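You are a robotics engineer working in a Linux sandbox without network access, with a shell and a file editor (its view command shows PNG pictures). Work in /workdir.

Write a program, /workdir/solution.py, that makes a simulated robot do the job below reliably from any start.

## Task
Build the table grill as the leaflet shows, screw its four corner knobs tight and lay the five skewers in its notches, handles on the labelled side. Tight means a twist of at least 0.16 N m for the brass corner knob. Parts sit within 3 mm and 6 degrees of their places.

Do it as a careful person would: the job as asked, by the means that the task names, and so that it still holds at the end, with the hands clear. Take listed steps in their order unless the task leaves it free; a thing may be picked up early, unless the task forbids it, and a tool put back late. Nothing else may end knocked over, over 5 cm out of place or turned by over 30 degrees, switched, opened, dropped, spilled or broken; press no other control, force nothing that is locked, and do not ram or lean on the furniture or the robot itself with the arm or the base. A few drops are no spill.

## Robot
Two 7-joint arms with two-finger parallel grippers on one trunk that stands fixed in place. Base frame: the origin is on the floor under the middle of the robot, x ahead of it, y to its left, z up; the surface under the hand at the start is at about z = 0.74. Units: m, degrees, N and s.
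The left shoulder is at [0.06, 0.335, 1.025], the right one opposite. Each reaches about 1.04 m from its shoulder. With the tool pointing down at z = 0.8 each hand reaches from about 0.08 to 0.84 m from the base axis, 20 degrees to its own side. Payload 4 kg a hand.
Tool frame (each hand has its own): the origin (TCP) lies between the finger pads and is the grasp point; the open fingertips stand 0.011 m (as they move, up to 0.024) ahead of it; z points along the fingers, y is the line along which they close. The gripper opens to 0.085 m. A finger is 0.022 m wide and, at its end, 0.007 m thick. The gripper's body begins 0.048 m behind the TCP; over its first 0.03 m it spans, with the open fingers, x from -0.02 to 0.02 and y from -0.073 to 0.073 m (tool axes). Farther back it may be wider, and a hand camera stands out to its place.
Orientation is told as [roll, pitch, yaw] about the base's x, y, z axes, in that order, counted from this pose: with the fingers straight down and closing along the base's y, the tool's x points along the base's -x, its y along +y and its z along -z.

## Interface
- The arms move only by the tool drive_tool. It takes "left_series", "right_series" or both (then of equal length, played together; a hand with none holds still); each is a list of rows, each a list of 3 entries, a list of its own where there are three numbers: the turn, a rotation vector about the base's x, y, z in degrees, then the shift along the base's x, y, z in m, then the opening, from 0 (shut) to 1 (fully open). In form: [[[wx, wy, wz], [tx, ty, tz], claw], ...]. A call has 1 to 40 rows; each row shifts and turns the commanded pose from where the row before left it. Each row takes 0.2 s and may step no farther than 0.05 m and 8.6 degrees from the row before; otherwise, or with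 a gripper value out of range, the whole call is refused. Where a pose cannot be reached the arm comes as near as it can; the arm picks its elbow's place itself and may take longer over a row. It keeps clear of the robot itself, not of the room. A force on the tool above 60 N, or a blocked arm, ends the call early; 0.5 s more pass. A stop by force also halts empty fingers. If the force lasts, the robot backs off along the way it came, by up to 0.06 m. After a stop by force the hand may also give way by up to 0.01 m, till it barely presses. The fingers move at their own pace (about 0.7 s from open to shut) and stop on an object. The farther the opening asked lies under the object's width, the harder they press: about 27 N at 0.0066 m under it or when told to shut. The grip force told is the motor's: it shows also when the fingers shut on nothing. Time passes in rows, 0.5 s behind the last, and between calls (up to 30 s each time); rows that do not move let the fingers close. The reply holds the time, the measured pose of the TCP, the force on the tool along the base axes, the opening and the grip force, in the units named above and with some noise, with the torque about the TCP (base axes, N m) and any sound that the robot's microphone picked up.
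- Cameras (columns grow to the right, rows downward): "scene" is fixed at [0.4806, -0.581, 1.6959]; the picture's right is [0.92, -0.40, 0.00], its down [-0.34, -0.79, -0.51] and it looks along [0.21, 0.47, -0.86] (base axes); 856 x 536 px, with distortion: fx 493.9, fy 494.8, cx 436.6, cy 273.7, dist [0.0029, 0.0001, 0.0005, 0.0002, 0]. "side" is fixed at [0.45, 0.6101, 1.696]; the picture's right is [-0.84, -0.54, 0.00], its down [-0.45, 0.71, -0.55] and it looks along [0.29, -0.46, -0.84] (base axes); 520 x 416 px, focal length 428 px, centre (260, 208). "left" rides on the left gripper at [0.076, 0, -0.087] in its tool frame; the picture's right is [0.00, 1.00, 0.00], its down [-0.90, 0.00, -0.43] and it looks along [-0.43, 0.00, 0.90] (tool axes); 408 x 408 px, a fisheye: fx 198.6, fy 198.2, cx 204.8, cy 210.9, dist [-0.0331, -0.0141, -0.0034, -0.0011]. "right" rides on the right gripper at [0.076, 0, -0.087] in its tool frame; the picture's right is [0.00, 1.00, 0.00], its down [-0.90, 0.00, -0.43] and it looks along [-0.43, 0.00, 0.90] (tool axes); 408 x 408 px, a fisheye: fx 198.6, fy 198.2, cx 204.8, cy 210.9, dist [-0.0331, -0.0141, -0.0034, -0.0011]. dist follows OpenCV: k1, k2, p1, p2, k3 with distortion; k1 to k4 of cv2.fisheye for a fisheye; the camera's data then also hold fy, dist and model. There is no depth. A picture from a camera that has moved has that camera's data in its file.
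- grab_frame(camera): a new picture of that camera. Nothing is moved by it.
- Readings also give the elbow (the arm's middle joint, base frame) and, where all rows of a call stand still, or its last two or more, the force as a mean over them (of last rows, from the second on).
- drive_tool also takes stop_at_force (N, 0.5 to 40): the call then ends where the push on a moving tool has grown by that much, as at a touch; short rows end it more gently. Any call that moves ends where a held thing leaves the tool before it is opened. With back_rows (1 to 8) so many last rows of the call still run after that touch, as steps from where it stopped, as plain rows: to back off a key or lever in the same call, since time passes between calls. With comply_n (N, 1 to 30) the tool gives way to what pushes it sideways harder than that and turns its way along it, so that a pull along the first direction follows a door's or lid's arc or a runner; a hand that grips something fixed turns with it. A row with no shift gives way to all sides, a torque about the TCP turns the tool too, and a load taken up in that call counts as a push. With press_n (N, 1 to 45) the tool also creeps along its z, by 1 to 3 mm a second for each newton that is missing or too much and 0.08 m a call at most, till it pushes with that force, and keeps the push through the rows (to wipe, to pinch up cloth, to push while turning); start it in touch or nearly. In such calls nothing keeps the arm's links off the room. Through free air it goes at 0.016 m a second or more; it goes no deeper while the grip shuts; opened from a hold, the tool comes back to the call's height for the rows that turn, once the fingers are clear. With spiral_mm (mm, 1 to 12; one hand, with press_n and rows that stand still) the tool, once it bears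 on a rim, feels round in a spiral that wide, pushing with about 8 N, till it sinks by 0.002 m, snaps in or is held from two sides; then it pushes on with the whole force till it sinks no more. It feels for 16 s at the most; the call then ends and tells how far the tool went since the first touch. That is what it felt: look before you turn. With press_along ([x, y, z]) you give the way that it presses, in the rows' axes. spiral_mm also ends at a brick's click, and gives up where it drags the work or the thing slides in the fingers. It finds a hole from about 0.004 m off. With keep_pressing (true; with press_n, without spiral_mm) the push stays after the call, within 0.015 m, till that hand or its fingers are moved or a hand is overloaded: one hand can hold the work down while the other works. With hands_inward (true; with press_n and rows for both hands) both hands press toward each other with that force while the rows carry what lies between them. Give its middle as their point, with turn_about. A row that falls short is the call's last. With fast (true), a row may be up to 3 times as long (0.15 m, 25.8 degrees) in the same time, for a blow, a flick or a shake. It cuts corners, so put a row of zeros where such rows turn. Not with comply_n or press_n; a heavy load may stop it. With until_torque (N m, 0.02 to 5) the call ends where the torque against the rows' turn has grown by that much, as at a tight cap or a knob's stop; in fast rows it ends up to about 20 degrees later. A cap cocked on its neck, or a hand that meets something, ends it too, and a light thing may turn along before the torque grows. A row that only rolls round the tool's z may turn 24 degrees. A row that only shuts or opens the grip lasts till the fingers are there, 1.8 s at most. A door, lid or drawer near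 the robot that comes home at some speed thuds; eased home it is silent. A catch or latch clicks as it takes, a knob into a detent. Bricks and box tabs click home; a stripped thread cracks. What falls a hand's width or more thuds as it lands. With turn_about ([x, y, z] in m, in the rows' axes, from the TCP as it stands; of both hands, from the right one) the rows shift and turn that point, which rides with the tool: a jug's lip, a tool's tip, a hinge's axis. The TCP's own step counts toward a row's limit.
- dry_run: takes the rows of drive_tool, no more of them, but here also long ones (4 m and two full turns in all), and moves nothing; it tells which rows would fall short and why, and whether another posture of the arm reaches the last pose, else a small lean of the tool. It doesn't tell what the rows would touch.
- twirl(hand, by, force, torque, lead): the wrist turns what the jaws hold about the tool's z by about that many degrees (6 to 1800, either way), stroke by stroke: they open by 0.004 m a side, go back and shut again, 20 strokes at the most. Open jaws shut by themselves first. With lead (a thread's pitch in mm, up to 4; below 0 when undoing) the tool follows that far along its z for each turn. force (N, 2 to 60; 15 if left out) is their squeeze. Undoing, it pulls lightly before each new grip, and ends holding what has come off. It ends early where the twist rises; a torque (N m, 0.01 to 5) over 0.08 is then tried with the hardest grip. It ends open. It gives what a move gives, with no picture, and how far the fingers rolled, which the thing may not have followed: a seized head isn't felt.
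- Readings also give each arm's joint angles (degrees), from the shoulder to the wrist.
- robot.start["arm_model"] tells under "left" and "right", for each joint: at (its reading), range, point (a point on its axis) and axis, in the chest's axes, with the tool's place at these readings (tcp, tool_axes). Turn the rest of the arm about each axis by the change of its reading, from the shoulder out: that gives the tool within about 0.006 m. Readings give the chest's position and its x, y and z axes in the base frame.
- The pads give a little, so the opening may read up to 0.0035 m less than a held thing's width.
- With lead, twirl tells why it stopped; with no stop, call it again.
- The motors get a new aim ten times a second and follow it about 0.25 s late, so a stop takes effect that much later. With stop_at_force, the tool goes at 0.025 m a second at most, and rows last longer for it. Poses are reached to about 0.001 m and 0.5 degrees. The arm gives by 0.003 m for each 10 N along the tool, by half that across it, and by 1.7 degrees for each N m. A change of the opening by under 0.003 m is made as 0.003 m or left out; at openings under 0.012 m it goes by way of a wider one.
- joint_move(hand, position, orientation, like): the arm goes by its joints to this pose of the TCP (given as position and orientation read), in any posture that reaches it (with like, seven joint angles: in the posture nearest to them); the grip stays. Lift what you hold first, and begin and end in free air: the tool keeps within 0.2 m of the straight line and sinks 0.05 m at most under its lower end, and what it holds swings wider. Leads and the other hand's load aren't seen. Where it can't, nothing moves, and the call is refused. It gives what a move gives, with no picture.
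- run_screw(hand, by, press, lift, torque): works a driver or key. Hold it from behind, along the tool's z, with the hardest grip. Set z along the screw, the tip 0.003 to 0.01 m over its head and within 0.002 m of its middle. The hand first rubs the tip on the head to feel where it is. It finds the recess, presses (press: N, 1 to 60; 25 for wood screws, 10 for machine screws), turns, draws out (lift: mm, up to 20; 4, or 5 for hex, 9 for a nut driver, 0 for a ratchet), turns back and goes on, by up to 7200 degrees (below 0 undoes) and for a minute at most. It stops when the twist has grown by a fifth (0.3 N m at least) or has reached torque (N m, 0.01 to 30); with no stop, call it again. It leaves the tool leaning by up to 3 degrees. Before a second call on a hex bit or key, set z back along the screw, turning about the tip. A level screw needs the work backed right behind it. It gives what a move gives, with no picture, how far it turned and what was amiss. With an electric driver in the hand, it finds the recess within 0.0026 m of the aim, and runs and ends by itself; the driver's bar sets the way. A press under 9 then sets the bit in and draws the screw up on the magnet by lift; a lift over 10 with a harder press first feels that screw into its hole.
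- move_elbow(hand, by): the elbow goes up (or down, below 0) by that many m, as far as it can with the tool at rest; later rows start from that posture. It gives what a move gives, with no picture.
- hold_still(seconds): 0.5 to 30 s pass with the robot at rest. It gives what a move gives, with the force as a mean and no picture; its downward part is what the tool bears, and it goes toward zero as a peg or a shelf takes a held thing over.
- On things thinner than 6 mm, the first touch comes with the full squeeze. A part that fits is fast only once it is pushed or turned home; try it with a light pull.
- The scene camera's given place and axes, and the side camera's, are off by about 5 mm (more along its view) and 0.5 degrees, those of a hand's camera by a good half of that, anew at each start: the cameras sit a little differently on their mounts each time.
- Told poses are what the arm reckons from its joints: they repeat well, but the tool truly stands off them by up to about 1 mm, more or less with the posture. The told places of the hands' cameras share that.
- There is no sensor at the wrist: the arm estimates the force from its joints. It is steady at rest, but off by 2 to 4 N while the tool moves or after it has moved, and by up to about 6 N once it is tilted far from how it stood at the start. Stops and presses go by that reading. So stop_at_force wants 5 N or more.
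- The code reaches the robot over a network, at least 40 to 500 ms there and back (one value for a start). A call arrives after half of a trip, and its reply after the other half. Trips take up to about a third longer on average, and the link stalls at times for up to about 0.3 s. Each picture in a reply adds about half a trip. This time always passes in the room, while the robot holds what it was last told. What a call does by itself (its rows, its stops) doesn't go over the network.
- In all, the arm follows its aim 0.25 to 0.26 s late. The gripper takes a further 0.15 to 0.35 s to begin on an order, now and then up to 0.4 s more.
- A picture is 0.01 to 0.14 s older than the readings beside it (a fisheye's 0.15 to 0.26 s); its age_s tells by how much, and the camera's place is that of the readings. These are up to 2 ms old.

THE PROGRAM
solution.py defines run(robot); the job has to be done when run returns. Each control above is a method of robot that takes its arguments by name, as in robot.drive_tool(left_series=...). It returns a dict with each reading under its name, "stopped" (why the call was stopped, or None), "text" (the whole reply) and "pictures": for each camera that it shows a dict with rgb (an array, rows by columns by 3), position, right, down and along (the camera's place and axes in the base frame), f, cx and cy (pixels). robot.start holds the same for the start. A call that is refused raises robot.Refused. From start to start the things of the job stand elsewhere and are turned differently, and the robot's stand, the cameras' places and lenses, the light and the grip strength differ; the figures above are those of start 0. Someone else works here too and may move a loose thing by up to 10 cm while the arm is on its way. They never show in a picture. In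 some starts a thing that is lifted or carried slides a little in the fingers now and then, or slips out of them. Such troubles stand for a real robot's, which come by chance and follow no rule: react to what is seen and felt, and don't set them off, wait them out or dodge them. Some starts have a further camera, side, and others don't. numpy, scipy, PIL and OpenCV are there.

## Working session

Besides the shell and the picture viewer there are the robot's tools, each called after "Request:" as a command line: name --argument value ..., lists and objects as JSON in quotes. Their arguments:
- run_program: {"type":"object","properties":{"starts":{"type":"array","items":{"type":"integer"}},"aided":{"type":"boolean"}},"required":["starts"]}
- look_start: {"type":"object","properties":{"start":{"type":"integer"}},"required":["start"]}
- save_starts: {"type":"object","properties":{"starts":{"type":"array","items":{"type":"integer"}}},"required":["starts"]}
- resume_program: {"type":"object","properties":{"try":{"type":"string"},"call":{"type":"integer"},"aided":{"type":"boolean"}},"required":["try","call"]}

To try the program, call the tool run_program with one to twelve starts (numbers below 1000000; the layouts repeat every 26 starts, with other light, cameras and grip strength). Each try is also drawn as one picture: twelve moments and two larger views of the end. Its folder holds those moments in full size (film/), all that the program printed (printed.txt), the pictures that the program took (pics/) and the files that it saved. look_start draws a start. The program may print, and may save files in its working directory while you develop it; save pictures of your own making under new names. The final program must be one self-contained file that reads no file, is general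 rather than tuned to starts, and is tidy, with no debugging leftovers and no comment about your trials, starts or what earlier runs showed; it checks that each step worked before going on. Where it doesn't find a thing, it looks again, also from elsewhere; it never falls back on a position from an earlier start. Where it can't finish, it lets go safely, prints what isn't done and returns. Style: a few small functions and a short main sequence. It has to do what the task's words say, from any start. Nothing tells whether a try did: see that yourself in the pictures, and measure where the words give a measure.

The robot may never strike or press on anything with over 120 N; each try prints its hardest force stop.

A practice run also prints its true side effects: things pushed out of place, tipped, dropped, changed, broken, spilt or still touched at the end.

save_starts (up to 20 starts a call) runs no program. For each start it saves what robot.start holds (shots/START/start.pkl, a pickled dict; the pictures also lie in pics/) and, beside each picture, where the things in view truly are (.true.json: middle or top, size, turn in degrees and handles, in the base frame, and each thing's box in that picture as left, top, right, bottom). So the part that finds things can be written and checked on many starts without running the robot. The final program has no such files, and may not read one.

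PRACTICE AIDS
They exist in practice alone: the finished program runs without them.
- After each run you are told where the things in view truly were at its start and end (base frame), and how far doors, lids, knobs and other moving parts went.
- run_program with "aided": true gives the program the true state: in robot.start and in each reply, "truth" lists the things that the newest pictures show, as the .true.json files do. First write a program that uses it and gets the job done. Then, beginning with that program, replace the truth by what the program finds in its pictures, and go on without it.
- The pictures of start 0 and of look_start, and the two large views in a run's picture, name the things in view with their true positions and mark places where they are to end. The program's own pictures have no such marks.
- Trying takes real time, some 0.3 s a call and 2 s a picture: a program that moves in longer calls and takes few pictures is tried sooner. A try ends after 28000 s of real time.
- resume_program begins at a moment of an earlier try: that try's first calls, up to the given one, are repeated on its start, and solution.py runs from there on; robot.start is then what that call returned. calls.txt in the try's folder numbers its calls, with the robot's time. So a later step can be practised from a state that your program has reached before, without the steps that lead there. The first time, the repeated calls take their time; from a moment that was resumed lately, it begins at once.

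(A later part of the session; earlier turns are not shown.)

```bash
cd /workdir && wc -l src/*.py dev/*.py && cat build.sh && cat src/a_geometry.py src/b_parts.py
```

```text
   190 src/a_geometry.py
   355 src/b_parts.py
   325 src/c_vision.py
   190 src/d_arms.py
   208 src/e_shop.py
    81 src/f_plan.py
   286 src/g_skills.py
    49 dev/base.py
    23 dev/data.py
    36 dev/e1.py
    25 dev/e10.py
    24 dev/e11.py
    55 dev/e2.py
    22 dev/e3.py
    35 dev/e4.py
    19 dev/e5.py
    31 dev/e6.py
    22 dev/e7.py
    33 dev/e8.py
    22 dev/e9.py
    21 dev/hand.py
   161 dev/motion.py
    37 dev/notes.py
    43 dev/offline.py
    49 dev/pk.py
    63 dev/vw.py
     6 dev/vw2.py
    30 dev/x.py
    79 dev/x20.py
  2520 total
#!/bin/bash
# ./build.sh dev [experiment.py]  |  ./build.sh final
cd /workdir
if [ "$1" = final ]; then cat src/[a-z]_*.py | grep -v '#dev$' > solution.py
else cat src/[a-z]_*.py dev/notes.py $2 > solution.py; fi
python3 -c "import ast;ast.parse(open('solution.py').read())"; python3 -m pyflakes solution.py 2>/dev/null | head
"""Builds the table grill: grates, long walls, end walls, corner knobs, skewers.

The hand cameras find every part by fitting its model to their pictures. A planner picks the hand and the grasp,
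with a regrasp on the table or a hand-over where one grasp won't do. Every step is checked and redone if need be.
Lengths are in metres and angles in degrees, except in the part drawings, which are in millimetres.
"""
import collections
import functools
import itertools

import cv2
import numpy as np
from scipy.ndimage import map_coordinates
from scipy.spatial.transform import Rotation

cv2.setNumThreads(1)
X, Y, Z = np.eye(3)
MM = 0.001
TABLE = 0.74
PLUS_MINUS = (1, -1)


class Trouble(Exception):
    """A step did not work out; the job goes on from a fresh look."""


class Stuck(Trouble):
    """An arm did not get where it was sent."""


class Slip(Trouble):
    """A part is no longer in the hand."""


class Gone(Trouble):
    """A thing is not where it was last seen."""

    def __str__(self):
        return f"the {self.args[0].kind.name} is not where it was"


# ---------------------------------------------------------------- geometry

def vec(*values):
    return np.array(values, float)


def norm(v):
    return np.sqrt(dot(v, v))


def dot(a, b):
    return np.einsum("...i,...i", a, b)


def unit(v):
    return v / (norm(v)[..., None] + 1e-12)


def sin(degrees):
    return np.sin(np.radians(degrees))


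def cos(degrees):
    return np.cos(np.radians(degrees))


def angle(a, b):
    return np.degrees(np.arctan2(norm(np.cross(a, b)), dot(a, b)))


def turn(axis, degrees=1.0):
    spin = np.asarray(axis, float) * np.radians(degrees)[..., None]
    return Rotation.from_rotvec(spin.reshape(-1, 3)).as_matrix().reshape(spin.shape + (3,))


def rotvec(R):
    return Rotation.from_matrix(R).as_rotvec(degrees=True)


def grid(*axes):
    return np.array(list(itertools.product(*axes)), float)


class Pose:
    """A rigid frame with origin p and rotation R, or an array of such frames."""

    def __init__(self, p=(0, 0, 0), R=np.eye(3)):
        p, R = np.asarray(p, float), np.asarray(R, float)
        shape = np.broadcast_shapes(p.shape[:-1], R.shape[:-2])
        self.p, self.R = np.broadcast_to(p, shape + (3,)), np.broadcast_to(R, shape + (3, 3))
        self.x, self.y, self.z = np.moveaxis(self.R, -1, 0)

    @staticmethod
    def join(poses):
        return Pose(np.vstack([a.p.reshape(-1, 3) for a in poses]), np.vstack([a.R.reshape(-1, 3, 3) for a in poses]))

    def __len__(self):
        return len(self.p)

    def __getitem__(self, index):
        return Pose(self.p[index], self.R[index])

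    def __matmul__(self, other):
        if isinstance(other, Pose):
            return Pose(self.p + (self.R @ other.p[..., None])[..., 0], self.R @ other.R)
        other = np.asarray(other)
        return other @ np.swapaxes(self.R, -1, -2) + (self.p if other.ndim == 1 else self.p[..., None, :])

    def __iter__(self):
        return (self[i] for i in range(len(self)))

    def __add__(self, shift):
        return Pose(self.p + shift, self.R)

    def inv(self):
        back = np.linalg.inv(self.R)
        return Pose(-(back @ self.p[..., None])[..., 0], back)

    def back(self, distance):
        return self + self.z * -np.asarray(distance)[..., None]

    def nudged(self, twist):
        """Shifted and turned along its own axes by a vector of three millimetres and three degrees."""
        return self @ Pose(twist[..., :3] * MM, turn(twist[..., 3:]))

    def twist_to(self, other):
        step = self.inv() @ other
        return np.concatenate([step.p / MM, rotvec(step.R)], axis=-1)


def twists_about(frame):
    """The unit twists along a frame's axes, as twists along the axes in which the frame is given."""
    return Pose().twist_to(frame.nudged(0.01 * np.eye(6)) @ frame.inv()) * 100


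def spun(axis, degrees, about=(0, 0, 0)):
    return Pose(about) @ Pose(R=turn(axis, degrees)) @ Pose(-np.asarray(about))


class Solids:
    """Boxes, given by their frames and half sizes, and rounded off by a radius; a ball is a box of no size."""

    def __init__(self, frames, half, radius=0.0):
        self.frames, self.half, self.radius = frames, half, np.broadcast_to(radius, len(half))

    @staticmethod
    def drawn(ranges):
        """From rows of x, y and z ranges in millimetres."""
        ranges = np.array(ranges, float) * MM
        return Solids(Pose(ranges.mean(2)), np.ptp(ranges, axis=2) / 2)

    @staticmethod
    def of_balls(balls):
        return Solids(Pose(balls[:, :3]), 0 * balls[:, :3], balls[:, 3])

    @staticmethod
    def join(groups):
        return Solids(Pose.join([g.frames for g in groups]), np.vstack([g.half for g in groups]),
                      np.concatenate([g.radius for g in groups]))

    def __getitem__(self, index):
        return Solids(self.frames[index], self.half[index], self.radius[index])

    def at(self, pose):
        return Solids(pose @ self.frames, self.half, self.radius)

    def local(self, points):
        return (np.reshape(points, (1, -1, 3)) - self.frames.p[:, None]) @ self.frames.R

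    def distances(self, points):
        excess = np.abs(self.local(points)) - self.half[:, None]
        return norm(np.maximum(excess, 0)) + np.minimum(excess.max(-1), 0) - self.radius[:, None]

    def gaps(self, pose, balls):
        """The gap between each box nearby and a set of balls at a pose."""
        centres = pose @ balls[:, :3]
        near = self[self.distances(centres.mean(0))[:, 0] < norm(centres - centres.mean(0)).max() + 0.08]
        return (near.distances(centres) - balls[:, 3]).min(1)

    def clearance(self, poses, balls):
        return np.array([self.gaps(pose, balls).min(initial=0.05) for pose in poses])

    def hide(self, points, eye):
        """Which points are out of sight from the eye."""
        start = self.local(points)
        way = self.local(eye) - start + 1e-12
        reach = (self.half + 0.8 * self.radius[:, None] - 1e-5)[:, None] / np.abs(way)
        enter, leave = (-start / way - reach).max(-1), (-start / way + reach).min(-1)
        return ((leave > np.maximum(enter, 0)) & (enter < 1)).any(0)


# ---------------------------------------------------------------- the hand

MOUNT = Pose((0.0763, 0, -0.0866), np.array([[0, 1, 0], [-0.9028, 0, -0.43], [-0.43, 0, 0.9028]]).T)
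OPEN = 0.085
RELEASE = 0.012
IN_PADS = vec(1, 0, 1, 0, 1, 0)     # the twists that keep a thing flat on the pads


def tip_reach(gap):
    """How far the fingertips stand ahead of the TCP at this opening."""
    return np.sqrt(0.0575 ** 2 - (gap / 2 - 0.0055) ** 2) - 0.033


@functools.lru_cache(None)
def hand_balls(gap):
    """Rows of x, y, z and radius in the tool frame that fill the fingers, the wrist and the camera."""
    g, tip = gap / 2, tip_reach(gap)
    bend = np.arctan2(tip + 0.033, g - 0.0055) - 0.992
    knee = vec(0.0306 + 0.0317 * np.cos(bend), -0.0835 + 0.0317 * np.sin(bend))
    heel, joint, root = vec(g + 0.0257, tip - 0.051), vec(g + 0.0077, tip - 0.0445), vec(0.0132, -0.0775)
    finger = [(x, g + 0.004, tip - z, 0.004) for x in (-0.0075, 0, 0.0075) for z in (0.004, 0.010, 0.017)]
    finger += [(x, g + 0.007, tip - 0.028, 0.007) for x in (-0.005, 0.005)]
    finger += [(x, *(heel + t * (knee - heel)), 0.009) for x in (-0.006, 0.006) for t in (0, 0.33, 0.67, 1)]
    finger += [(x, *(joint + t * (root - joint)), 0.008) for x in (-0.012, 0, 0.012) for t in (0, 0.25, 0.5, 0.75)]
    finger += [(0, 0.035, -0.088, 0.018)]
    wrist = [(0, 0, -0.103, 0.038), (0, 0, -0.125, 0.04)] + [(0, 0, -z, 0.048) for z in np.arange(0.16, 0.33, 0.03)]
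    camera = [(0.05, 0, -0.115, 0.016), (0.08, 0, -0.097, 0.022), (-0.045, 0, -0.11, 0.02)]
    camera += [(0.06, y, -0.16, 0.028) for y in (-0.025, 0, 0.025)]
    return np.array(finger + [(x, -y, z, r) for x, y, z, r in finger] + wrist + camera)


def tool_frame(p, z, y):
    return Pose(p, np.stack([np.cross(y, z), y, z], -1))


Grasp = collections.namedtuple("Grasp", "pick hold width opening cost")


def pinches(x, depth, width, leans, cost=0.0, frame=Pose(), play=0.018):
    """Grasps from above that close along a frame's y, with the fingertips' lower corner at a height in millimetres."""
    grasps = []
    for lean, side, flip in grid(leans, PLUS_MINUS, PLUS_MINUS)[2 * (leans[0] == 0):]:
        z = vec(side * sin(lean), 0, -cos(lean))
        tip = vec(x + 6 * z[0], 0, depth + 11 * sin(lean)) * MM
        hold = frame @ tool_frame(tip - z * tip_reach(width), z, flip * Y)
        grasps.append(Grasp(hold, hold, width, width + play, cost + (lean / 35) ** 2))
    return grasps


def slanted_pinches(grasps, slants, depth=0.014):
    """The same for a plate's top edge with the fingers at a slant to the plate, which swings into line in them."""
    slanted = []
    for grasp, slant in itertools.product(grasps, slants):
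        swing, room = spun(X, slant, 0.07 * Z), depth * np.tan(np.radians(slant))
        pick = swing @ grasp.hold + swing.y * -room / 2
        slanted.append(grasp._replace(pick=pick, opening=round(abs(room) + 0.016, 3), cost=grasp.cost + (slant / 50) ** 2))
    return slanted


# ---------------------------------------------------------------- the parts

# Red minus green, green minus blue and brightness, with the table as white: the mean and the spread of each.
COLOURS = {
    "table": ((0.00, -0.01, 0.95), (0.025, 0.025, 0.17)),
    "steel": ((0.05, 0.07, 0.80), (0.025, 0.025, 0.30)),
    "iron": ((0.02, -0.01, 0.48), (0.030, 0.030, 0.17)),
    "red": ((0.58, 0.03, 0.50), (0.110, 0.045, 0.30)),
    "wood": ((0.22, 0.20, 0.80), (0.050, 0.050, 0.25)),
    "handle": ((0.18, 0.06, 0.50), (0.050, 0.040, 0.14)),
    "brass": ((0.16, 0.42, 0.90), (0.090, 0.085, 0.40)),
}
LAYER = {name: i for i, name in enumerate([*COLOURS, "brown", "not red", "dark", "along", "askew", "open"])}


def span(half, middle=0.0):
    return middle - half, middle + half


def box_patches(ranges, colour, step):
    """Rows of place, normal times area and colour layer that cover the faces of a box."""
    ranges, rows = np.array(ranges, float), []
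    sizes = np.ptp(ranges, axis=1)
    ticks = [np.linspace(lo + 1, hi - 1, int(np.ceil((hi - lo) / step))) for lo, hi in ranges]
    for axis, side in itertools.product(range(3), (0, 1)):
        points = grid(*[ranges[i, side:side + 1] if i == axis else ticks[i] for i in range(3)])
        area = sizes.prod() / sizes[axis] / len(points) * (2 * side - 1) * np.eye(3)[axis]
        rows += [(*point, *area, LAYER[colour]) for point in points]
    return rows


def turned_patches(profile, colour, frame=Pose(), count=12, weight=1.0):
    """The same for a profile of (radius, height) corners that is turned about a frame's z."""
    rows = []
    for (r0, z0), (r1, z1) in zip(profile, profile[1:]):
        rings = int(np.ceil(np.hypot(r1 - r0, z1 - z0) / 5))
        for i in range(rings):
            r, z = vec(r0, z0) + (i + 0.5) / rings * vec(r1 - r0, z1 - z0)
            area = vec(z1 - z0, 0, r0 - r1) * 2 * np.pi * r / rings / count * weight
            for R in turn(Z, (np.arange(count) + 0.4 * len(rows) / count) * 360 / count):
                rows.append((*(frame @ (R @ vec(r, 0, z))), *(frame.R @ R @ area), LAYER[colour]))
    return rows


def strokes(start, end, step):
    """Rows of place and direction times length along a line that shows in pictures."""
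    start, end = vec(*start), vec(*end)
    count = int(np.ceil(norm(end - start) / step))
    return [(*(start + (i + 0.5) / count * (end - start)), *(end - start) / count) for i in range(count)]


def sharp_edges(solids, step):
    """Points on the outer edges of touching boxes, each with the normals of its two faces."""
    rows = []
    for middle, half in zip(solids.frames.p, solids.half):
        for axis, s, t in itertools.product(np.eye(3), PLUS_MINUS, PLUS_MINUS):
            a, b = s * np.roll(axis, 1), t * np.roll(axis, 2)
            for along in np.linspace(-1, 1, int(2 * half @ axis / step) + 2)[1:-1]:
                rows.append((middle + half * (along * axis + a + b), a, b))
    points, a, b = np.moveaxis(np.array(rows), 1, 0)
    filled = sum(solids.distances(points + 1e-4 * (s * a + t * b)).min(0) < 0 for s, t in grid(PLUS_MINUS, PLUS_MINUS))
    return np.array(rows)[filled % 2 == 1]


def turned_edges(profile, frame=Pose(), count=16):
    """The same for a turned profile, taken as a body of flat facets."""
    corners, facet = np.array([(r, 0, z) for r, z in profile]) * MM, turn(Z, 180 / count)
    normals, rows = unit(np.cross(Y, np.diff(corners, axis=0))), []
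    for start, end, normal in zip(corners, corners[1:], normals):
        rows += [(p, facet @ normal, normal @ facet) for p in np.linspace(start, end, int(norm(end - start) / 0.003) + 2)[1:-1]]
    rows += zip(corners[1:], normals, normals[1:])
    rows = np.vstack([np.array(rows) @ (frame.R @ R).T for R in turn(Z, np.arange(count) * 360 / count)])
    return rows + (frame.p, 0 * X, 0 * X)


def disc(radius, heights):
    """Boxes that nearly fill a disc."""
    return [(span(radius * cos(a)), span(radius * sin(a)), heights) for a in (20, 45, 70)]


def pan_drawing():
    boxes = [(span(61.25), span(120), (19.5, 21)), (span(61.25), span(2), (19.5, 40))]
    for s in PLUS_MINUS:
        boxes += [(span(3.25, 64.5 * s), span(133), (19.5, 40)), (span(67.75), span(6.5, 126.5 * s), (19.5, 40)),
                  (span(3.5, 57.8 * s), span(120), (19.5, 33.5))]
    for sx, sy in grid(PLUS_MINUS, PLUS_MINUS):
        boxes.append((span(4.45, 65 * sx), span(4.45, 130 * sy), (0, 110.5)))
        for lip in (-3, 3):
            boxes.append((span(1.45, 65 * sx + lip), span(3.2, 122.4 * sy), (40, 110.5)))
            boxes.append((span(3.2, 57.4 * sx), span(1.45, 130 * sy + lip), (40, 110.5)))
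    return boxes


class Kind:
    """What is known of one sort of part. Its origin is the middle of its underside, z is up."""
    name = ""
    boxes = ()
    edge_boxes = ()          # its finer shape
    edges = None             # what gives the precise pose, if not the edges of those boxes
    channel = vec(1, 1, 1) / 3
    outline_only = False
    patches = ()
    marks = ()               # patches that tell the twins apart
    lines = ()
    line_width = 0.0         # what a millimetre of line is worth in square millimetres of colour
    colour = ""              # the colour to look for, and where it lies on the part
    spot = (0, 0, 0)
    spot_size = 20
    least_share, sure_share = 0.25, 0.5
    mimics = ()              # other colours that the cover may show
    cover = None             # balls that cover it in a picture
    homes = ()               # where it is kept, in the bench's frame
    loose = True
    heights = (0,)
    tilts = (0,)             # turns about x in which the part may lie
    yaws = range(0, 360, 15)
    spread = (8, 8, 8, 8, 8, 8)
    twins = Pose(R=[np.eye(3)])     # poses that look much alike
    same = Pose(R=[np.eye(3)])      # poses that are just as good
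    grasps = ()
    seats = ()               # its places in the grill, in the pan's frame
    hover = 0.02             # how far above its place it is lined up
    rests = Pose(R=[np.eye(3)])     # how it may be put down on the table
    slide = (3, 0.5, 3, 0.5, 3, 0.5)   # how far off it may sit in the fingers, in the tool's axes
    tolerance = (2.5, 2.5, 2.2, 3, 3, 3)   # how far off its seat it may seem, in its own axes
    watched = False          # whether the other hand's camera has to watch it being lined up

    def __init__(self):
        self.solids = Solids.drawn(self.boxes)
        if self.edge_boxes:
            self.edge_solids = Solids.drawn(self.edge_boxes)
            self.edges = sharp_edges(self.edge_solids, 0.004) if self.edges is None else self.edges
        self.patches, self.marks, lines = np.array(self.patches), np.array(self.marks), np.reshape(self.lines, (-1, 6))
        self.line_points, self.line_steps, self.spot = lines[:, :3] * MM, lines[:, 3:], vec(*self.spot) * MM
        areas = norm(self.patches[:, 3:6])
        self.mean_size = areas.sum() / 4 + 0.6 * self.line_width * norm(self.line_steps).sum()
        self.cover = MM * (np.c_[self.patches[:, :3], 0.7 * np.sqrt(areas) + 1] if self.cover is None else self.cover)
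        self.corners = np.vstack([c + h * grid(*[PLUS_MINUS] * 3) for c, h in zip(self.solids.frames.p, self.solids.half)])
        self.spread, self.slide = vec(*self.spread), vec(*self.slide)
        self.hull = np.array([(*MM * vec(*row[:3]), 0.002) for box in self.boxes * self.loose for row in box_patches(box, "red", 16)])
        self.landmarks = self.hull[::1 + len(self.hull) // 16, :3] + MM * Z if self.loose else None
        body = hand_balls(0.02)[hand_balls(0.02)[:, 2] < -0.05]
        self.grasps = [g for g in self.grasps if self.solids.gaps(g.hold, body).min(initial=1) > 0.003]
        if self.grasps:
            self.picks, self.holds = (Pose.join([g[i] for g in self.grasps]) for i in (0, 1))


class Pan(Kind):
    name = "pan"
    edge_boxes = pan_drawing()
    boxes = edge_boxes + [(span(3, 65 * s), span(3, 130 * t), (110, 122)) for s, t in grid(PLUS_MINUS, PLUS_MINUS)]
    patches = box_patches((span(68), span(133), (20, 38)), "steel", 20)
    lines = [row for x in (-67.7, -61.2, 61.2, 67.7) for row in strokes((x, -120, 40), (x, 120, 40), 20)] + [
        row for y in (-133, -120, 0, 120, 133) for row in strokes((-55, y, 40), (55, y, 40), 20)]
    line_width = 15
    colour, spot, spot_size, heights = "steel", (0, 0, 30), 110, (30,)
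    mimics, cover = ("handle", "iron"), grid((-65, 65), (-130, 130), range(5, 115, 8), [8])
    yaws = range(-90, 90, 10)
    spread = (12, 12, 0, 0, 0, 5)


class Grate(Kind):
    name = "grate"
    fin = (span(19.5), span(6), (6, 28))
    boxes = [fin, (span(60), span(57.5), (0, 6))]
    edge_boxes = [fin] + [(span(4.25, 55.75 * s), span(57.5), (0, 6)) for s in PLUS_MINUS] + [
        (span(52), span(3.8, 13.42 * i), (0, 6)) for i in range(-4, 5)]
    patches = box_patches(boxes[1], "iron", 12)
    lines = [row for y in np.arange(-57.5, 58, 11.5) for row in strokes((-50, y, 6), (50, y, 6), 20)] + [
        row for x in (-60, 60) for row in strokes((x, -57, 6), (x, 57, 6), 12)]
    line_width = 12
    colour, spot, spot_size, heights = "iron", (0, 0, 6), 90, (6, 40)
    yaws = range(0, 180, 10)
    spread = (8, 8, 5, 5, 5, 5)
    same = spun(Z, (0, 180))
    grasps = pinches(0, 9, 0.012, range(0, 51, 10)) + pinches(0, 9, 0.039, range(0, 41, 10), 1, spun(Z, 90))
    seats = [Pose((0, y, 0.0335)) for y in (-0.061, 0.061)]


def outline(half):
    corners = [(-half, 0, 0), (half, 0, 0), (half, 0, 70), (-half, 0, 70)]
    return [row for i in range(4) for row in strokes(corners[i - 1], corners[i], 10)]


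class Wall(Kind):
    line_width = 10
    channel = vec(1, -1, 0)
    outline_only = True
    colour, spot, spot_size, heights = "red", (0, 0, 35), 40, (5, 20, 40, 75)
    twins = spun((X, X, Y, Z), (0, 180, 180, 180), (0, 0, 0.035))
    spread = (10, 10, 10, 12, 6, 6)
    tolerance = (10, 2.5, 2.2, 3, 2, 2)
    hover, watched, slide = 0.097, True, (4, 0.3, 4, 0.3, 4, 0.3)


class LongWall(Wall):
    name = "long wall"
    boxes = [(span(124.5), span(1), (0, 70))]
    edge_boxes = [(span(124.5), span(1), (0, 62))] + [(span(17.5, x), span(1), (62, 70)) for x in (-66, -22, 22, 66)] + [
        (span(16, 108.5 * s), span(1), (62, 70)) for s in PLUS_MINUS]
    marks = [(x + shift, 1.1 * s, 66, 0, s, 0, LAYER[colour]) for x, s in grid(range(-88, 89, 44), PLUS_MINUS)
             for shift, colour in ((-11, "red"), (-1, "not red"), (1, "not red"), (11, "red"))]
    patches = box_patches(boxes[0], "red", 14)
    lines = outline(124.5)
    homes = [Pose((-0.035, y, 0.003)) for y in (0.21, 0.262)]
    tilts, yaws = range(-90, 91, 30), range(0, 180, 10)
    same = spun(Z, (0, 180))
    grasps = [g for x in (0, -22, 22) for g in pinches(x, 46, 0.002, range(0, 56, 11), abs(x) / 30)]
    grasps += slanted_pinches(pinches(0, 56, 0.002, range(0, 46, 15), 1), (-60, -40, -20, 20, 40, 60))
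    seats = [Pose((x, 0, 0.04), turn(Z, 90)) for x in (0.065, -0.065)]


class EndWall(Wall):
    """Its handle is on the side of -y."""
    name = "end wall"
    edge_boxes = [(span(59.5), span(1), (0, 70))]
    boxes = edge_boxes + [(span(34), span(6.5, -22), span(6.5, 48)), (span(34), (-22, -1), span(2, 48))]
    patches = box_patches(boxes[0], "red", 10)
    marks = turned_patches([(6, -29), (6, 29)], "brown", Pose((0, -22, 48), turn(Y, 90)), 8)
    lines = outline(59.5)
    homes = [Pose((-0.15, y, 0.003), turn(Z, -90)) for y in (-0.08, 0.08)]
    tilts, yaws = range(-90, 91, 22), range(0, 180, 10)
    grasps = [g for x in (0, -18, 18) for g in pinches(x, 55, 0.002, range(0, 46, 15), abs(x) / 20)]
    grasps = slanted_pinches(grasps, (-60, -45, -30, -15, 0, 20, 40, 60))
    seats = [Pose((0, -0.13, 0.04)), Pose((0, 0.13, 0.04), turn(Z, 180))]
    rests = spun(X, [58], -0.001 * Y) + 0.001 * Z


class Knob(Kind):
    name = "knob"
    boxes = [(span(12), span(12), (0, 23.5))]
    edge_boxes = disc(10.7, (0.2, 2.8)) + disc(6, (2.8, 8.7)) + disc(11.6, (8.7, 19)) + disc(7, (19, 21.5))
    edges = turned_edges([(3.3, 2), (3.3, 0), (11, 0), (11, 3), (6.5, 3), (6.5, 8.5), (12, 8.5), (12, 19), (8, 21.7), (3, 23.3), (0, 23.5)], count=24)
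    channel = vec(0, 1, -1)
    patches = turned_patches([(4, 0), (11, 0), (12, 8.5), (12, 19), (8, 21.7), (0, 23.5)], "brass", count=14)
    colour, spot, spot_size, heights = "brass", (0, 0, 11.75), 16, (12, 32, 55, 85, 122)
    yaws = (0,)
    spread = (4, 4, 4, 0, 0, 0)
    same = spun(Z, range(0, 360, 20))
    grasps = pinches(0, 5, 0.024, (0, 5, 10, 16, 24, 32, 40), play=0.014)
    seats = [Pose((0.065 * sx, 0.13 * sy, 0.1165)) for sx, sy in grid(PLUS_MINUS, PLUS_MINUS)]
    hover, watched, slide, tolerance = 0.015, True, (2, 0.3, 1, 0, 0, 0), (3, 3, 3.5, 10, 10, 360)


class Skewer(Kind):
    """Its origin is on its axis, and x points to its tip."""
    name = "skewer"
    boxes = [((-121.5, -64), span(7.3), span(7.3)), ((-64, 121.5), span(2.5), span(2.5))]
    axis, handle = spun(Y, 90), [(0, -121.5), (4.5, -121.5), (7.3, -116), (7.3, -77), (5, -68.5)]
    edge_boxes = [((-64.5, 110), span(2.5), span(2.5)), ((-116, -72), span(4.8), span(4.8))]
    edges = np.vstack([sharp_edges(Solids.drawn(edge_boxes[:1]), 0.005), turned_edges(handle + [(4.5, -68), (4.5, -64.5), (2.5, -64.5)], axis)])
    patches = turned_patches(handle, "handle", axis, 10) + turned_patches([(4.5, -68), (4.5, -64.5)], "brass", axis, 10)
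    lines = [row for y in (-2.7, 2.7) for row in strokes((-60, y, 0), (110, y, 0), 8)]
    line_width = 3
    homes = [Pose((-0.005, -0.212 - 0.044 * i, 0.02)) for i in range(5)]
    colour, spot, spot_size, heights = "handle", (-95, 0, 0), 14, (7, 20, 50, 100)
    yaws = range(0, 360, 3)
    spread = (5, 3, 3, 0, 1.5, 1.5)
    same = spun(X, (0, 180))
    grasps = [g for x in (-90, -104) for g in pinches(x, -4.5, 0.0148, range(0, 37, 12), (-90 - x) / 40, play=0.014)]
    seats = [Pose((-0.0207, 0.044 * i, 0.102)) for i in (2, 1, 0, -1, -2)]
    rests = spun(Y, [1.7]) + 0.0047 * Z
    watched, slide, tolerance = True, (2, 0.3, 1, 0, 1, 0.7), (2.2, 3, 4, 360, 3, 2)


class Bench(Kind):
    """The table with the stands, the racks and the skewer board that are fixed to it."""
    name = "bench"
    wood = [(span(12, -150), span(40, 80 * s), (0, 19)) for s in PLUS_MINUS]
    wood += [(span(60, -35), span(12, y), (0, 19)) for y in (210, 262)] + [((-115, 105), (-405, -195), (0, 3))]
    wood += [(span(6, x), (-405, -195), (0, 18)) for x in (-50, 70)]
    boxes = [((-235, 465), span(610), (-50, 0))] + wood
    patches = [row for box in wood[:5] for row in box_patches(box, "wood", 14) if row[5] > 0]
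    loose, colour, spread = False, "wood", (10, 10, 0, 0, 0, 1)


class Leaflet(Kind):
    """Its y runs up its face from the middle of its lower edge."""
    name = "leaflet"
    boxes = [(span(210), (0, 320), (-300, 0))]
    patches = [(x + u, y + v, 0, 0, 0, 500, LAYER["dark"]) for x, y in ((51, 62), (153, 68), (-153, 195), (51, 210))
               for u, v in grid((-25, 0, 25), (-9, 9))]
    lines = [row for y in (0, 143) for row in strokes((-210, y, 0), (210, y, 0), 15)] + [
        row for x in (-210, -102, 0, 102, 210) for row in strokes((x, 0, 0), (x, 143, 0), 15)]
    line_width = 15
    loose, colour = False, "dark"
    mimics, cover = ("handle", "iron", "red", "brass"), grid(range(-190, 191, 20), range(40, 280, 20), [0], [16])
    upright = Pose(R=turn(Z, -90) @ turn(X, 60))
    spread = (10, 0, 8, 0, 3, 0)


PAN, GRATE, LONG_WALL, END_WALL, KNOB, SKEWER = Pan(), Grate(), LongWall(), EndWall(), Knob(), Skewer()
BENCH, LEAFLET = Bench(), Leaflet()
PARTS = (GRATE, LONG_WALL, END_WALL, KNOB, SKEWER)
```

```bash
cd /workdir && cat src/c_vision.py
```

```text
# ---------------------------------------------------------------- seeing

class View:
    """A picture of a hand's fisheye, with the layers of evidence that models are fitted to."""

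    def __init__(self, picture, arm, others):
        self.rgb, self.arm = picture["rgb"], arm
        axes = np.transpose([picture["right"], picture["down"], picture["along"]])
        self.told = Pose(picture["position"], turn(rotvec(axes)))
        self.focal, self.centre = vec(picture["f"], picture["fy"]), vec(picture["cx"], picture["cy"])
        self.lens = [*picture["dist"][::-1], 1]
        self.size, self.correction, self.cache = len(self.rgb), Pose(), None
        self.open = np.zeros(self.rgb.shape[:2], np.uint8)
        cv2.circle(self.open, self.centre.astype(int).tolist(), int(0.975 * picture["f"]), 1, -1)
        own = hand_balls(round(arm.gap, 3))
        own = own[(own[:, 0] < 0.04) & (own[:, 2] > -0.11)]
        self.blank(self.open, self.told @ MOUNT.inv() @ own[:, :3], own[:, 3] * 1.3 + 0.001)
        self.blank(self.open, others[:, :3], others[:, 3] * 1.2)

    @property
    def camera(self):
        return self.correction @ (self.told + self.arm.bias) @ self.arm.eye

    def pixels(self, q):
        """Where points that are given in the camera's frame show."""
        r = np.sqrt(q[..., 0] ** 2 + q[..., 1] ** 2) + 1e-9
        theta = np.minimum(np.arctan2(r, q[..., 2]), 1.5)
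        return q[..., :2] * (theta * np.polyval(self.lens, theta * theta) / r)[..., None] * self.focal + self.centre

    def project(self, points):
        return self.pixels(self.camera.inv() @ points)

    def index(self, pixels):
        whole = np.clip(pixels + 0.5, 0, self.size - 1).astype(int)
        return whole[..., 1] * self.size + whole[..., 0]

    def sees(self, points):
        return self.open.take(self.index(self.project(points))) > 0

    def blank(self, layer, centres, radii):
        q = self.camera.inv() @ centres
        for pixel, radius, depth in zip(self.pixels(q), self.focal[0] * radii / norm(q), unit(q)[:, 2]):
            if depth > 0.1:
                cv2.circle(layer, pixel.round().astype(int).tolist(), int(radius + 1), 0, -1)

    @property
    def layers(self):
        """For each colour how well the pixels have it, then how dark they are and which way their edges run."""
        if self.cache is None:
            rgb = cv2.GaussianBlur(self.rgb / self.arm.white, None, 0.6).astype(np.float32)
            scale = rgb.max(2) + 0.05
            features = np.dstack([(rgb[..., 0] - rgb[..., 1]) / scale, (rgb[..., 1] - rgb[..., 2]) / scale, rgb.mean(2)])
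            odds = np.array([(1 + (((features - mean) / spread) ** 2).sum(2) / 8) ** -5 for mean, spread in COLOURS.values()])
            slopes = cv2.Sobel(np.log(rgb + 0.1), -1, 1, 0) + 1j * cv2.Sobel(np.log(rgb + 0.1), -1, 0, 1)
            edge = (slopes ** 2).mean(2) / ((np.abs(slopes) ** 2).mean(2) + 0.08)
            odds /= odds.sum(0)
            stack = [*(1.7 * odds - 0.7), 1.7 * (odds[LAYER["wood"]] + odds[LAYER["handle"]]) - 0.7]
            stack += [0.7 - 1.7 * odds[LAYER["red"]], np.clip(2 - 4 * features[..., 2], -1, 1)]
            stack += [cv2.GaussianBlur(-part, None, 1.0) for part in (edge.real, edge.imag)] + [self.open]
            self.cache = (np.array(stack) * self.open * 127).astype(np.int8)
        return self.cache

    def unexplained(self, colour, things):
        """The layers, blank where these things may show that colour."""
        free = self.open.copy()
        for thing in things:
            if colour in (thing.kind.colour, *thing.kind.mimics):
                self.blank(free, thing.pose @ thing.kind.cover[:, :3], thing.kind.cover[:, 3])
        return self.layers * free.view(np.int8)

    def patches(self, patches, poses, layers):
        """For each pose and patch: how large it shows, how well it has its colour, and whether it is in the picture."""
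        poses = self.camera.inv() @ poses
        q = poses @ (patches[:, :3] * MM)
        at = self.index(self.pixels(q))
        facing = np.maximum(-dot(unit(q), patches[:, 3:6] @ np.swapaxes(poses.R, -1, -2)), 0)
        facing *= dot(q, q).reshape(-1, len(patches)).mean(0) / dot(q, q)
        return facing / 127, layers.take(at + patches[:, 6].astype(int) * self.size ** 2), layers[LAYER["open"]].take(at)

    def agreement(self, kind, poses, layers):
        """For each pose, how many square millimetres of the picture speak for it, and the most that could."""
        facing, coloured, shown = self.patches(kind.patches, poses, layers)
        score, full, poses = dot(facing, coloured), dot(facing, shown), self.camera.inv() @ poses
        if kind.line_width:
            pixels = self.pixels(poses @ kind.line_points)
            way = unit(self.pixels(poses @ (kind.line_points + 1e-4 * kind.line_steps)) - pixels)
            at, length = self.index(pixels), kind.line_width * norm(kind.line_steps)
            runs = (layers[LAYER["along"]].take(at) * (way[..., 0] ** 2 - way[..., 1] ** 2)
                    + layers[LAYER["askew"]].take(at) * 2 * way[..., 0] * way[..., 1])
            score, full = score + runs @ length / 127, full + 0.6 * layers[LAYER["open"]].take(at) @ length / 127
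        return score, full


class Edges:
    """A model's edge points in one view: how a twist moves them across themselves, and the picture's slope there."""
    steps = np.arange(-10, 10.01, 0.25)

    def __init__(self, view, kind, pose, solids):
        points, a, b = np.moveaxis(kind.edges, 1, 0)
        eye = pose.inv() @ view.camera.p
        faces_a, faces_b = dot(eye - points, a) > 0, dot(eye - points, b) > 0
        keep = view.sees(pose @ points) & ((faces_a != faces_b) | (faces_a & (dot(a, b) < 0.7) & (not kind.outline_only)))
        keep[keep] = ~kind.edge_solids.hide(points[keep], eye)
        keep[keep] = ~solids.hide(pose @ points[keep], view.camera.p)
        points, way = points[keep], unit(np.cross(a, b)[keep])
        pixels = view.project(pose @ points)
        along = unit(view.project(pose @ (points + 1e-4 * way)) - pixels)
        across = along[:, ::-1] * (1, -1)
        lines = pixels[:, None] + self.steps[:, None] * across[:, None]
        image = (view.rgb / view.arm.white) @ kind.channel
        profile = sum(map_coordinates(image, (lines + k * along[:, None]).T[::-1], order=1).T for k in (-1, 0, 1)) / 3
        self.slope = np.pad(np.abs(profile[:, 6:] - profile[:, :-6]), ((0, 0), (3, 3)))
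        per_mm = np.stack([dot(view.project(pose @ (points + 1e-5 * e)) - pixels, across) * 100 for e in np.eye(3)], 1)
        self.moves = np.hstack([per_mm, np.cross(points, per_mm) * np.radians(1) / MM])
        self.sway = -twists_about(pose.inv() @ view.camera).T

    def fit(self, twists):
        """How much slope lies under the edges after each of these twists."""
        every = np.arange(0, len(self.slope), 1 + len(self.slope) // 300)
        at = np.clip((twists @ self.moves[every].T - self.steps[0]) * 4 + 0.5, 0, len(self.steps) - 1).astype(int)
        return np.sqrt(np.minimum(self.slope[every], 0.3))[np.arange(len(every)), at].sum(-1)

    def pull(self, twist, wobble):
        """Normal equations for the twist onto the nearest edges, weakened by what the arm's reckoning may be off by."""
        before, peak, after = self.slope[:, :-2], self.slope[:, 1:-1], self.slope[:, 2:]
        miss = self.steps[1:-1] - (self.moves @ twist)[:, None]
        merit = (peak > after) * (peak >= before) * np.sqrt(peak) * np.exp(-miss ** 2 / 2)
        best = np.arange(len(merit)), merit.argmax(1)
        offset = self.steps[best[1] + 1] + (0.125 * (before - after) / (before + after - 2 * peak - 1e-9))[best].clip(-0.2, 0.2)
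        weight = np.minimum(peak[best] / 0.12, 1) ** 2 * np.maximum(1 - (miss[best] / 1.6) ** 2, 0) ** 2
        H, b, A = self.moves.T * weight @ self.moves, self.moves.T @ (weight * offset), self.sway * wobble
        soften = np.linalg.inv(np.eye(6) + H @ A @ A.T)
        return soften @ H, soften @ b, weight.sum(), len(weight)


WOBBLE = vec(0.4, 0.4, 0.4, 0.08, 0.08, 0.08)


def consensus(edges, scatter):
    """The twist that puts most edge points on edges, by a search that narrows down on its best trials."""
    random = np.random.default_rng(0)
    best, whiten = np.zeros((1, 6)), np.linalg.inv(scatter)
    for _ in range(8):
        trials = np.vstack([best, best[random.integers(len(best), size=400)] + random.normal(size=(400, len(scatter))) @ scatter])
        merit = sum(e.fit(trials) for e in edges) * (1 - 0.002 * norm(trials @ whiten) ** 2)
        best = trials[np.argsort(-merit)[:12]]
        scatter = (best - best.mean(0)) * 0.2
    return best[0]


def fit_edges(kind, pose, views, solids, spread, wobble=WOBBLE, about=Pose()):
    """The pose near the given one at which the edges match, and the share of the edges that were found."""
    start, scatter = pose, (spread[:, None] + 0.01) * twists_about(about)
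    stiffness = np.linalg.inv(scatter.T @ scatter)
    for scale in (1, 0.3):
        edges = [Edges(view, kind, pose, solids) for view in views]
        twist = consensus(edges, scatter * scale)
        for _ in range(4):
            H, b, found, count = map(sum, zip(*[e.pull(twist, wobble) for e in edges]))
            twist = np.linalg.solve(H + stiffness, b + stiffness @ pose.twist_to(start))
        pose = pose.nudged(twist)
    return pose, found / max(count, 30)


def calibrate(arm, pose, views, solids):
    """Finds how an arm's camera sits on its mount, and gives the pan's pose as that arm reckons it."""
    stiffness = np.diag(vec(9, 9, 0.5, 0.05, 0.05, 3, 3, 3, 3, 0.3, 0.3, 0.3) ** -2)
    for scale in (4, 1.5, 0.5):
        prior = stiffness @ np.concatenate([pose.twist_to(levelled(pose)), arm.eye.twist_to(Pose())])
        edges = [Edges(view, PAN, pose, solids) for view in views]
        links = [np.hstack([np.eye(6), e.sway]) for e in edges]
        twists = [consensus([e], scale * np.diag((1, 1, 1, 0.1, 0.1, 0.25))) for e in edges]
        for _ in range(4):
            pulls = [e.pull(twist, WOBBLE) for e, twist in zip(edges, twists)]
            H, b = sum(A.T @ p[0] @ A for A, p in zip(links, pulls)), sum(A.T @ p[1] for A, p in zip(links, pulls))
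            change = np.linalg.solve(H + stiffness, b + prior)
            twists = [A @ change for A in links]
        pose, arm.eye = pose.nudged(change[:6]), arm.eye.nudged(change[6:])
    return pose


def levelled(pose):
    return Pose((*pose.p[:2], TABLE), turn(Z, np.degrees(np.arctan2(pose.x[1], pose.x[0]))))


def table_colour(views):
    points = grid(np.arange(0.55, 1, 0.02), np.arange(-0.5, 0.5, 0.02), [TABLE])
    rgb = np.vstack([v.rgb.reshape(-1, 3)[v.index(v.project(points[v.sees(points)]))] for v in views]) + 1.0
    tint = np.log(rgb / rgb.mean(1, keepdims=True))
    return np.median(rgb[norm(tint - np.median(tint, axis=0)) < 0.06], axis=0)


class Evidence:
    """Some views in which one kind of thing is looked for, leaving out what other things account for."""

    def __init__(self, kind, views, others):
        self.kind, self.views, self.solids = kind, views, solids_of(others)
        self.layers = {view: view.unexplained(kind.colour, others) for view in views}
        self.rivals = solids_of([thing for thing in others if thing.kind is kind])

    def focus(self, point, count=5):
        points = point + np.vstack([np.eye(2, 3), -np.eye(2, 3)]) * self.kind.spot_size * MM / 2
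        hidden = {v: (~v.sees(points) | self.solids.hide(points, v.camera.p)).mean() for v in self.layers}
        self.views = sorted(hidden, key=lambda v: norm(v.camera.p - point) + hidden[v] / 2)[:count]
        return self

    def agreement(self, poses):
        score, full = map(sum, zip(*[view.agreement(self.kind, poses, self.layers[view]) for view in self.views]))
        height = (poses @ self.kind.corners)[..., 2].min(-1) - TABLE
        unlikely = 30 * np.maximum(-height, 0) + 8 * np.clip(height, 0, 0.003) + np.clip(height, 0, 0.08)
        return score - self.kind.loose * unlikely * full, full

    def share(self, pose):
        """How much of what could speak for a pose does so; nothing where another of the kind has that place."""
        if self.rivals.distances(pose @ self.kind.spot).min() < 0:
            return 0.0
        score, full = self.agreement(pose)
        return score / (full + 0.1 * len(self.views) * self.kind.mean_size)

    def best_twin(self, pose):
        """Of the poses that have one outline, the one that bears the marks in their places and rests on something."""
        kind, merits = self.kind, []
        for twin in pose @ kind.twins:
            points, solids = twin @ (kind.marks[:, :3] * MM), Solids.join([self.solids, kind.edge_solids.at(twin)])
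            merit = 0
            for view in self.views:
                facing, coloured, _ = view.patches(kind.marks, twin, view.layers)
                merit += (facing * coloured) @ ~solids.hide(points, view.camera.p) / norm(kind.marks[:, 3:6]).sum()
            gap = self.solids.distances(points).min()
            hovers = np.clip(gap, 0.003, 0.013) * (kind is END_WALL and abs(twin.z[2]) < 0.95)
            merits.append(merit + 100 * min(gap + 0.004, 0) - 40 * hovers + 0.1 * twin.z[2])
        return pose @ kind.twins[np.argmax(merits)]

    def sharpened(self, pose, expected=None):
        """A pose made precise by the edges, and the share of them found; an expected pose wins where it does as well."""
        kind, share = self.kind, 0.0
        if kind.edge_boxes and kind is not PAN:
            fit = functools.partial(fit_edges, kind, views=self.views, solids=self.solids, spread=kind.spread / 2, about=Pose(kind.spot))
            pose, share = fit(pose)
            if expected is not None:
                pose, share = max(fit(expected), (pose, share - 0.05), key=lambda result: result[1])
        return self.best_twin(pose) if len(kind.marks) else pose, share

    def blobs(self, places, count):
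        """The free points of a level grid, at the kind's heights, where most views show its colour."""
        kind, step = self.kind, norm(places[0, 1] - places[0, 0])
        points = np.array([places + Z * height * MM for height in kind.heights])
        votes = voters = 0
        for view, layers in self.layers.items():
            at, weight = view.index(view.project(points)), (0.35 / norm(points - view.camera.p)) ** 3
            votes, voters = votes + weight * layers[LAYER[kind.colour]].take(at), voters + weight * layers[LAYER["open"]].take(at)
        share = np.array([cv2.GaussianBlur(level, None, kind.spot_size * MM / step / 3) for level in votes / (voters + 127)])
        found = []
        while len(found) < count and share.max() > -0.3:
            point = points.reshape(-1, 3)[share.argmax()]
            share[norm((points - point)[..., :2]) < 0.012 + kind.spot_size * MM / 2] = -1
            if self.solids.distances(point).min(initial=0) > -0.01:
                found.append(point)
        return found

    def climb(self, starts, spread=None, rounds=16, about=None):
        """A random search from the best of some starts, by twists along the axes of a frame on the thing."""
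        random, about = np.random.default_rng(0), Pose(self.kind.spot) if about is None else about
        poses, scores = starts, self.agreement(starts)[0]
        for i in range(rounds):
            best = poses[np.argsort(-scores)[:max(1, 8 - i)]] @ about
            twists = random.normal(size=(len(best), 160 // len(best), 6)) * 0.85 ** i
            twists *= (random.random(twists.shape) < 0.6) * (np.arange(twists.shape[1]) > 0)[:, None]
            trials = best[:, None].nudged(twists * (self.kind.spread if spread is None else spread)) @ about.inv()
            scores = self.agreement(trials)[0]
            poses, scores = trials[np.arange(len(best)), scores.argmax(1)], scores.max(1)
        return poses[0]

    def search(self, blob):
        """The best pose of the kind around a blob."""
        kind = self.kind
        self.focus(blob)
        turns = Pose(R=[turn(Z, yaw) @ turn(X, tilt) for yaw in kind.yaws for tilt in kind.tilts])
        shifts = [0 * X] if kind.spot_size < 30 else grid((-0.02, 0, 0.02), (-0.02, 0, 0.02), [0])
        return self.climb(Pose.join([turns @ Pose(-kind.spot) + blob + shift for shift in shifts]))


class Thing:
    def __init__(self, kind, pose):
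        self.kind, self.pose = kind, pose
        self.seat = None     # the place in the grill that it has taken
        self.failures = 0

    @property
    def middle(self):
        return self.pose @ self.kind.spot

    @property
    def solids(self):
        return self.kind.solids.at(self.pose)


def solids_of(things):
    return Solids.join([Solids(Pose([-Z]), np.zeros((1, 3)))] + [thing.solids for thing in things])


def level_grid(frame, xs, ys, step=0.005):
    xs, ys = np.arange(*xs, step), np.arange(*ys, step)
    return (frame @ grid(xs, ys, [0])).reshape(len(xs), len(ys), 3)


def discover(kind, views, known, places, count, guesses=()):
    """Up to so many new things of a kind, the clearest first; guesses are poses that are tried before all others."""
    evidence, found, tried = Evidence(kind, views, known), [], []
    trials = [evidence.focus(pose @ kind.spot).climb(pose[None], 0.2 * kind.spread, 8) for pose in guesses]
    while len(found) < count:
        shares = [evidence.focus(pose @ kind.spot).share(pose) for pose in trials]
        if max(shares, default=0) < kind.sure_share:
            blobs = [b for b in evidence.blobs(places, count - len(found) + 2) if all(norm(b - old) > 0.01 for old in tried)]
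            tried, trials = tried + blobs, trials + [evidence.search(blob) for blob in blobs]
            shares = [evidence.focus(pose @ kind.spot).share(pose) for pose in trials]
        note(2, kind.name, np.sort(shares)[::-1][:6])  #dev
        if max(shares, default=0) < kind.least_share:
            break
        best = trials.pop(np.argmax(shares))
        found.append(Thing(kind, evidence.focus(best @ kind.spot).sharpened(best)[0]))
        evidence = Evidence(kind, views, known + found)
    return found
```

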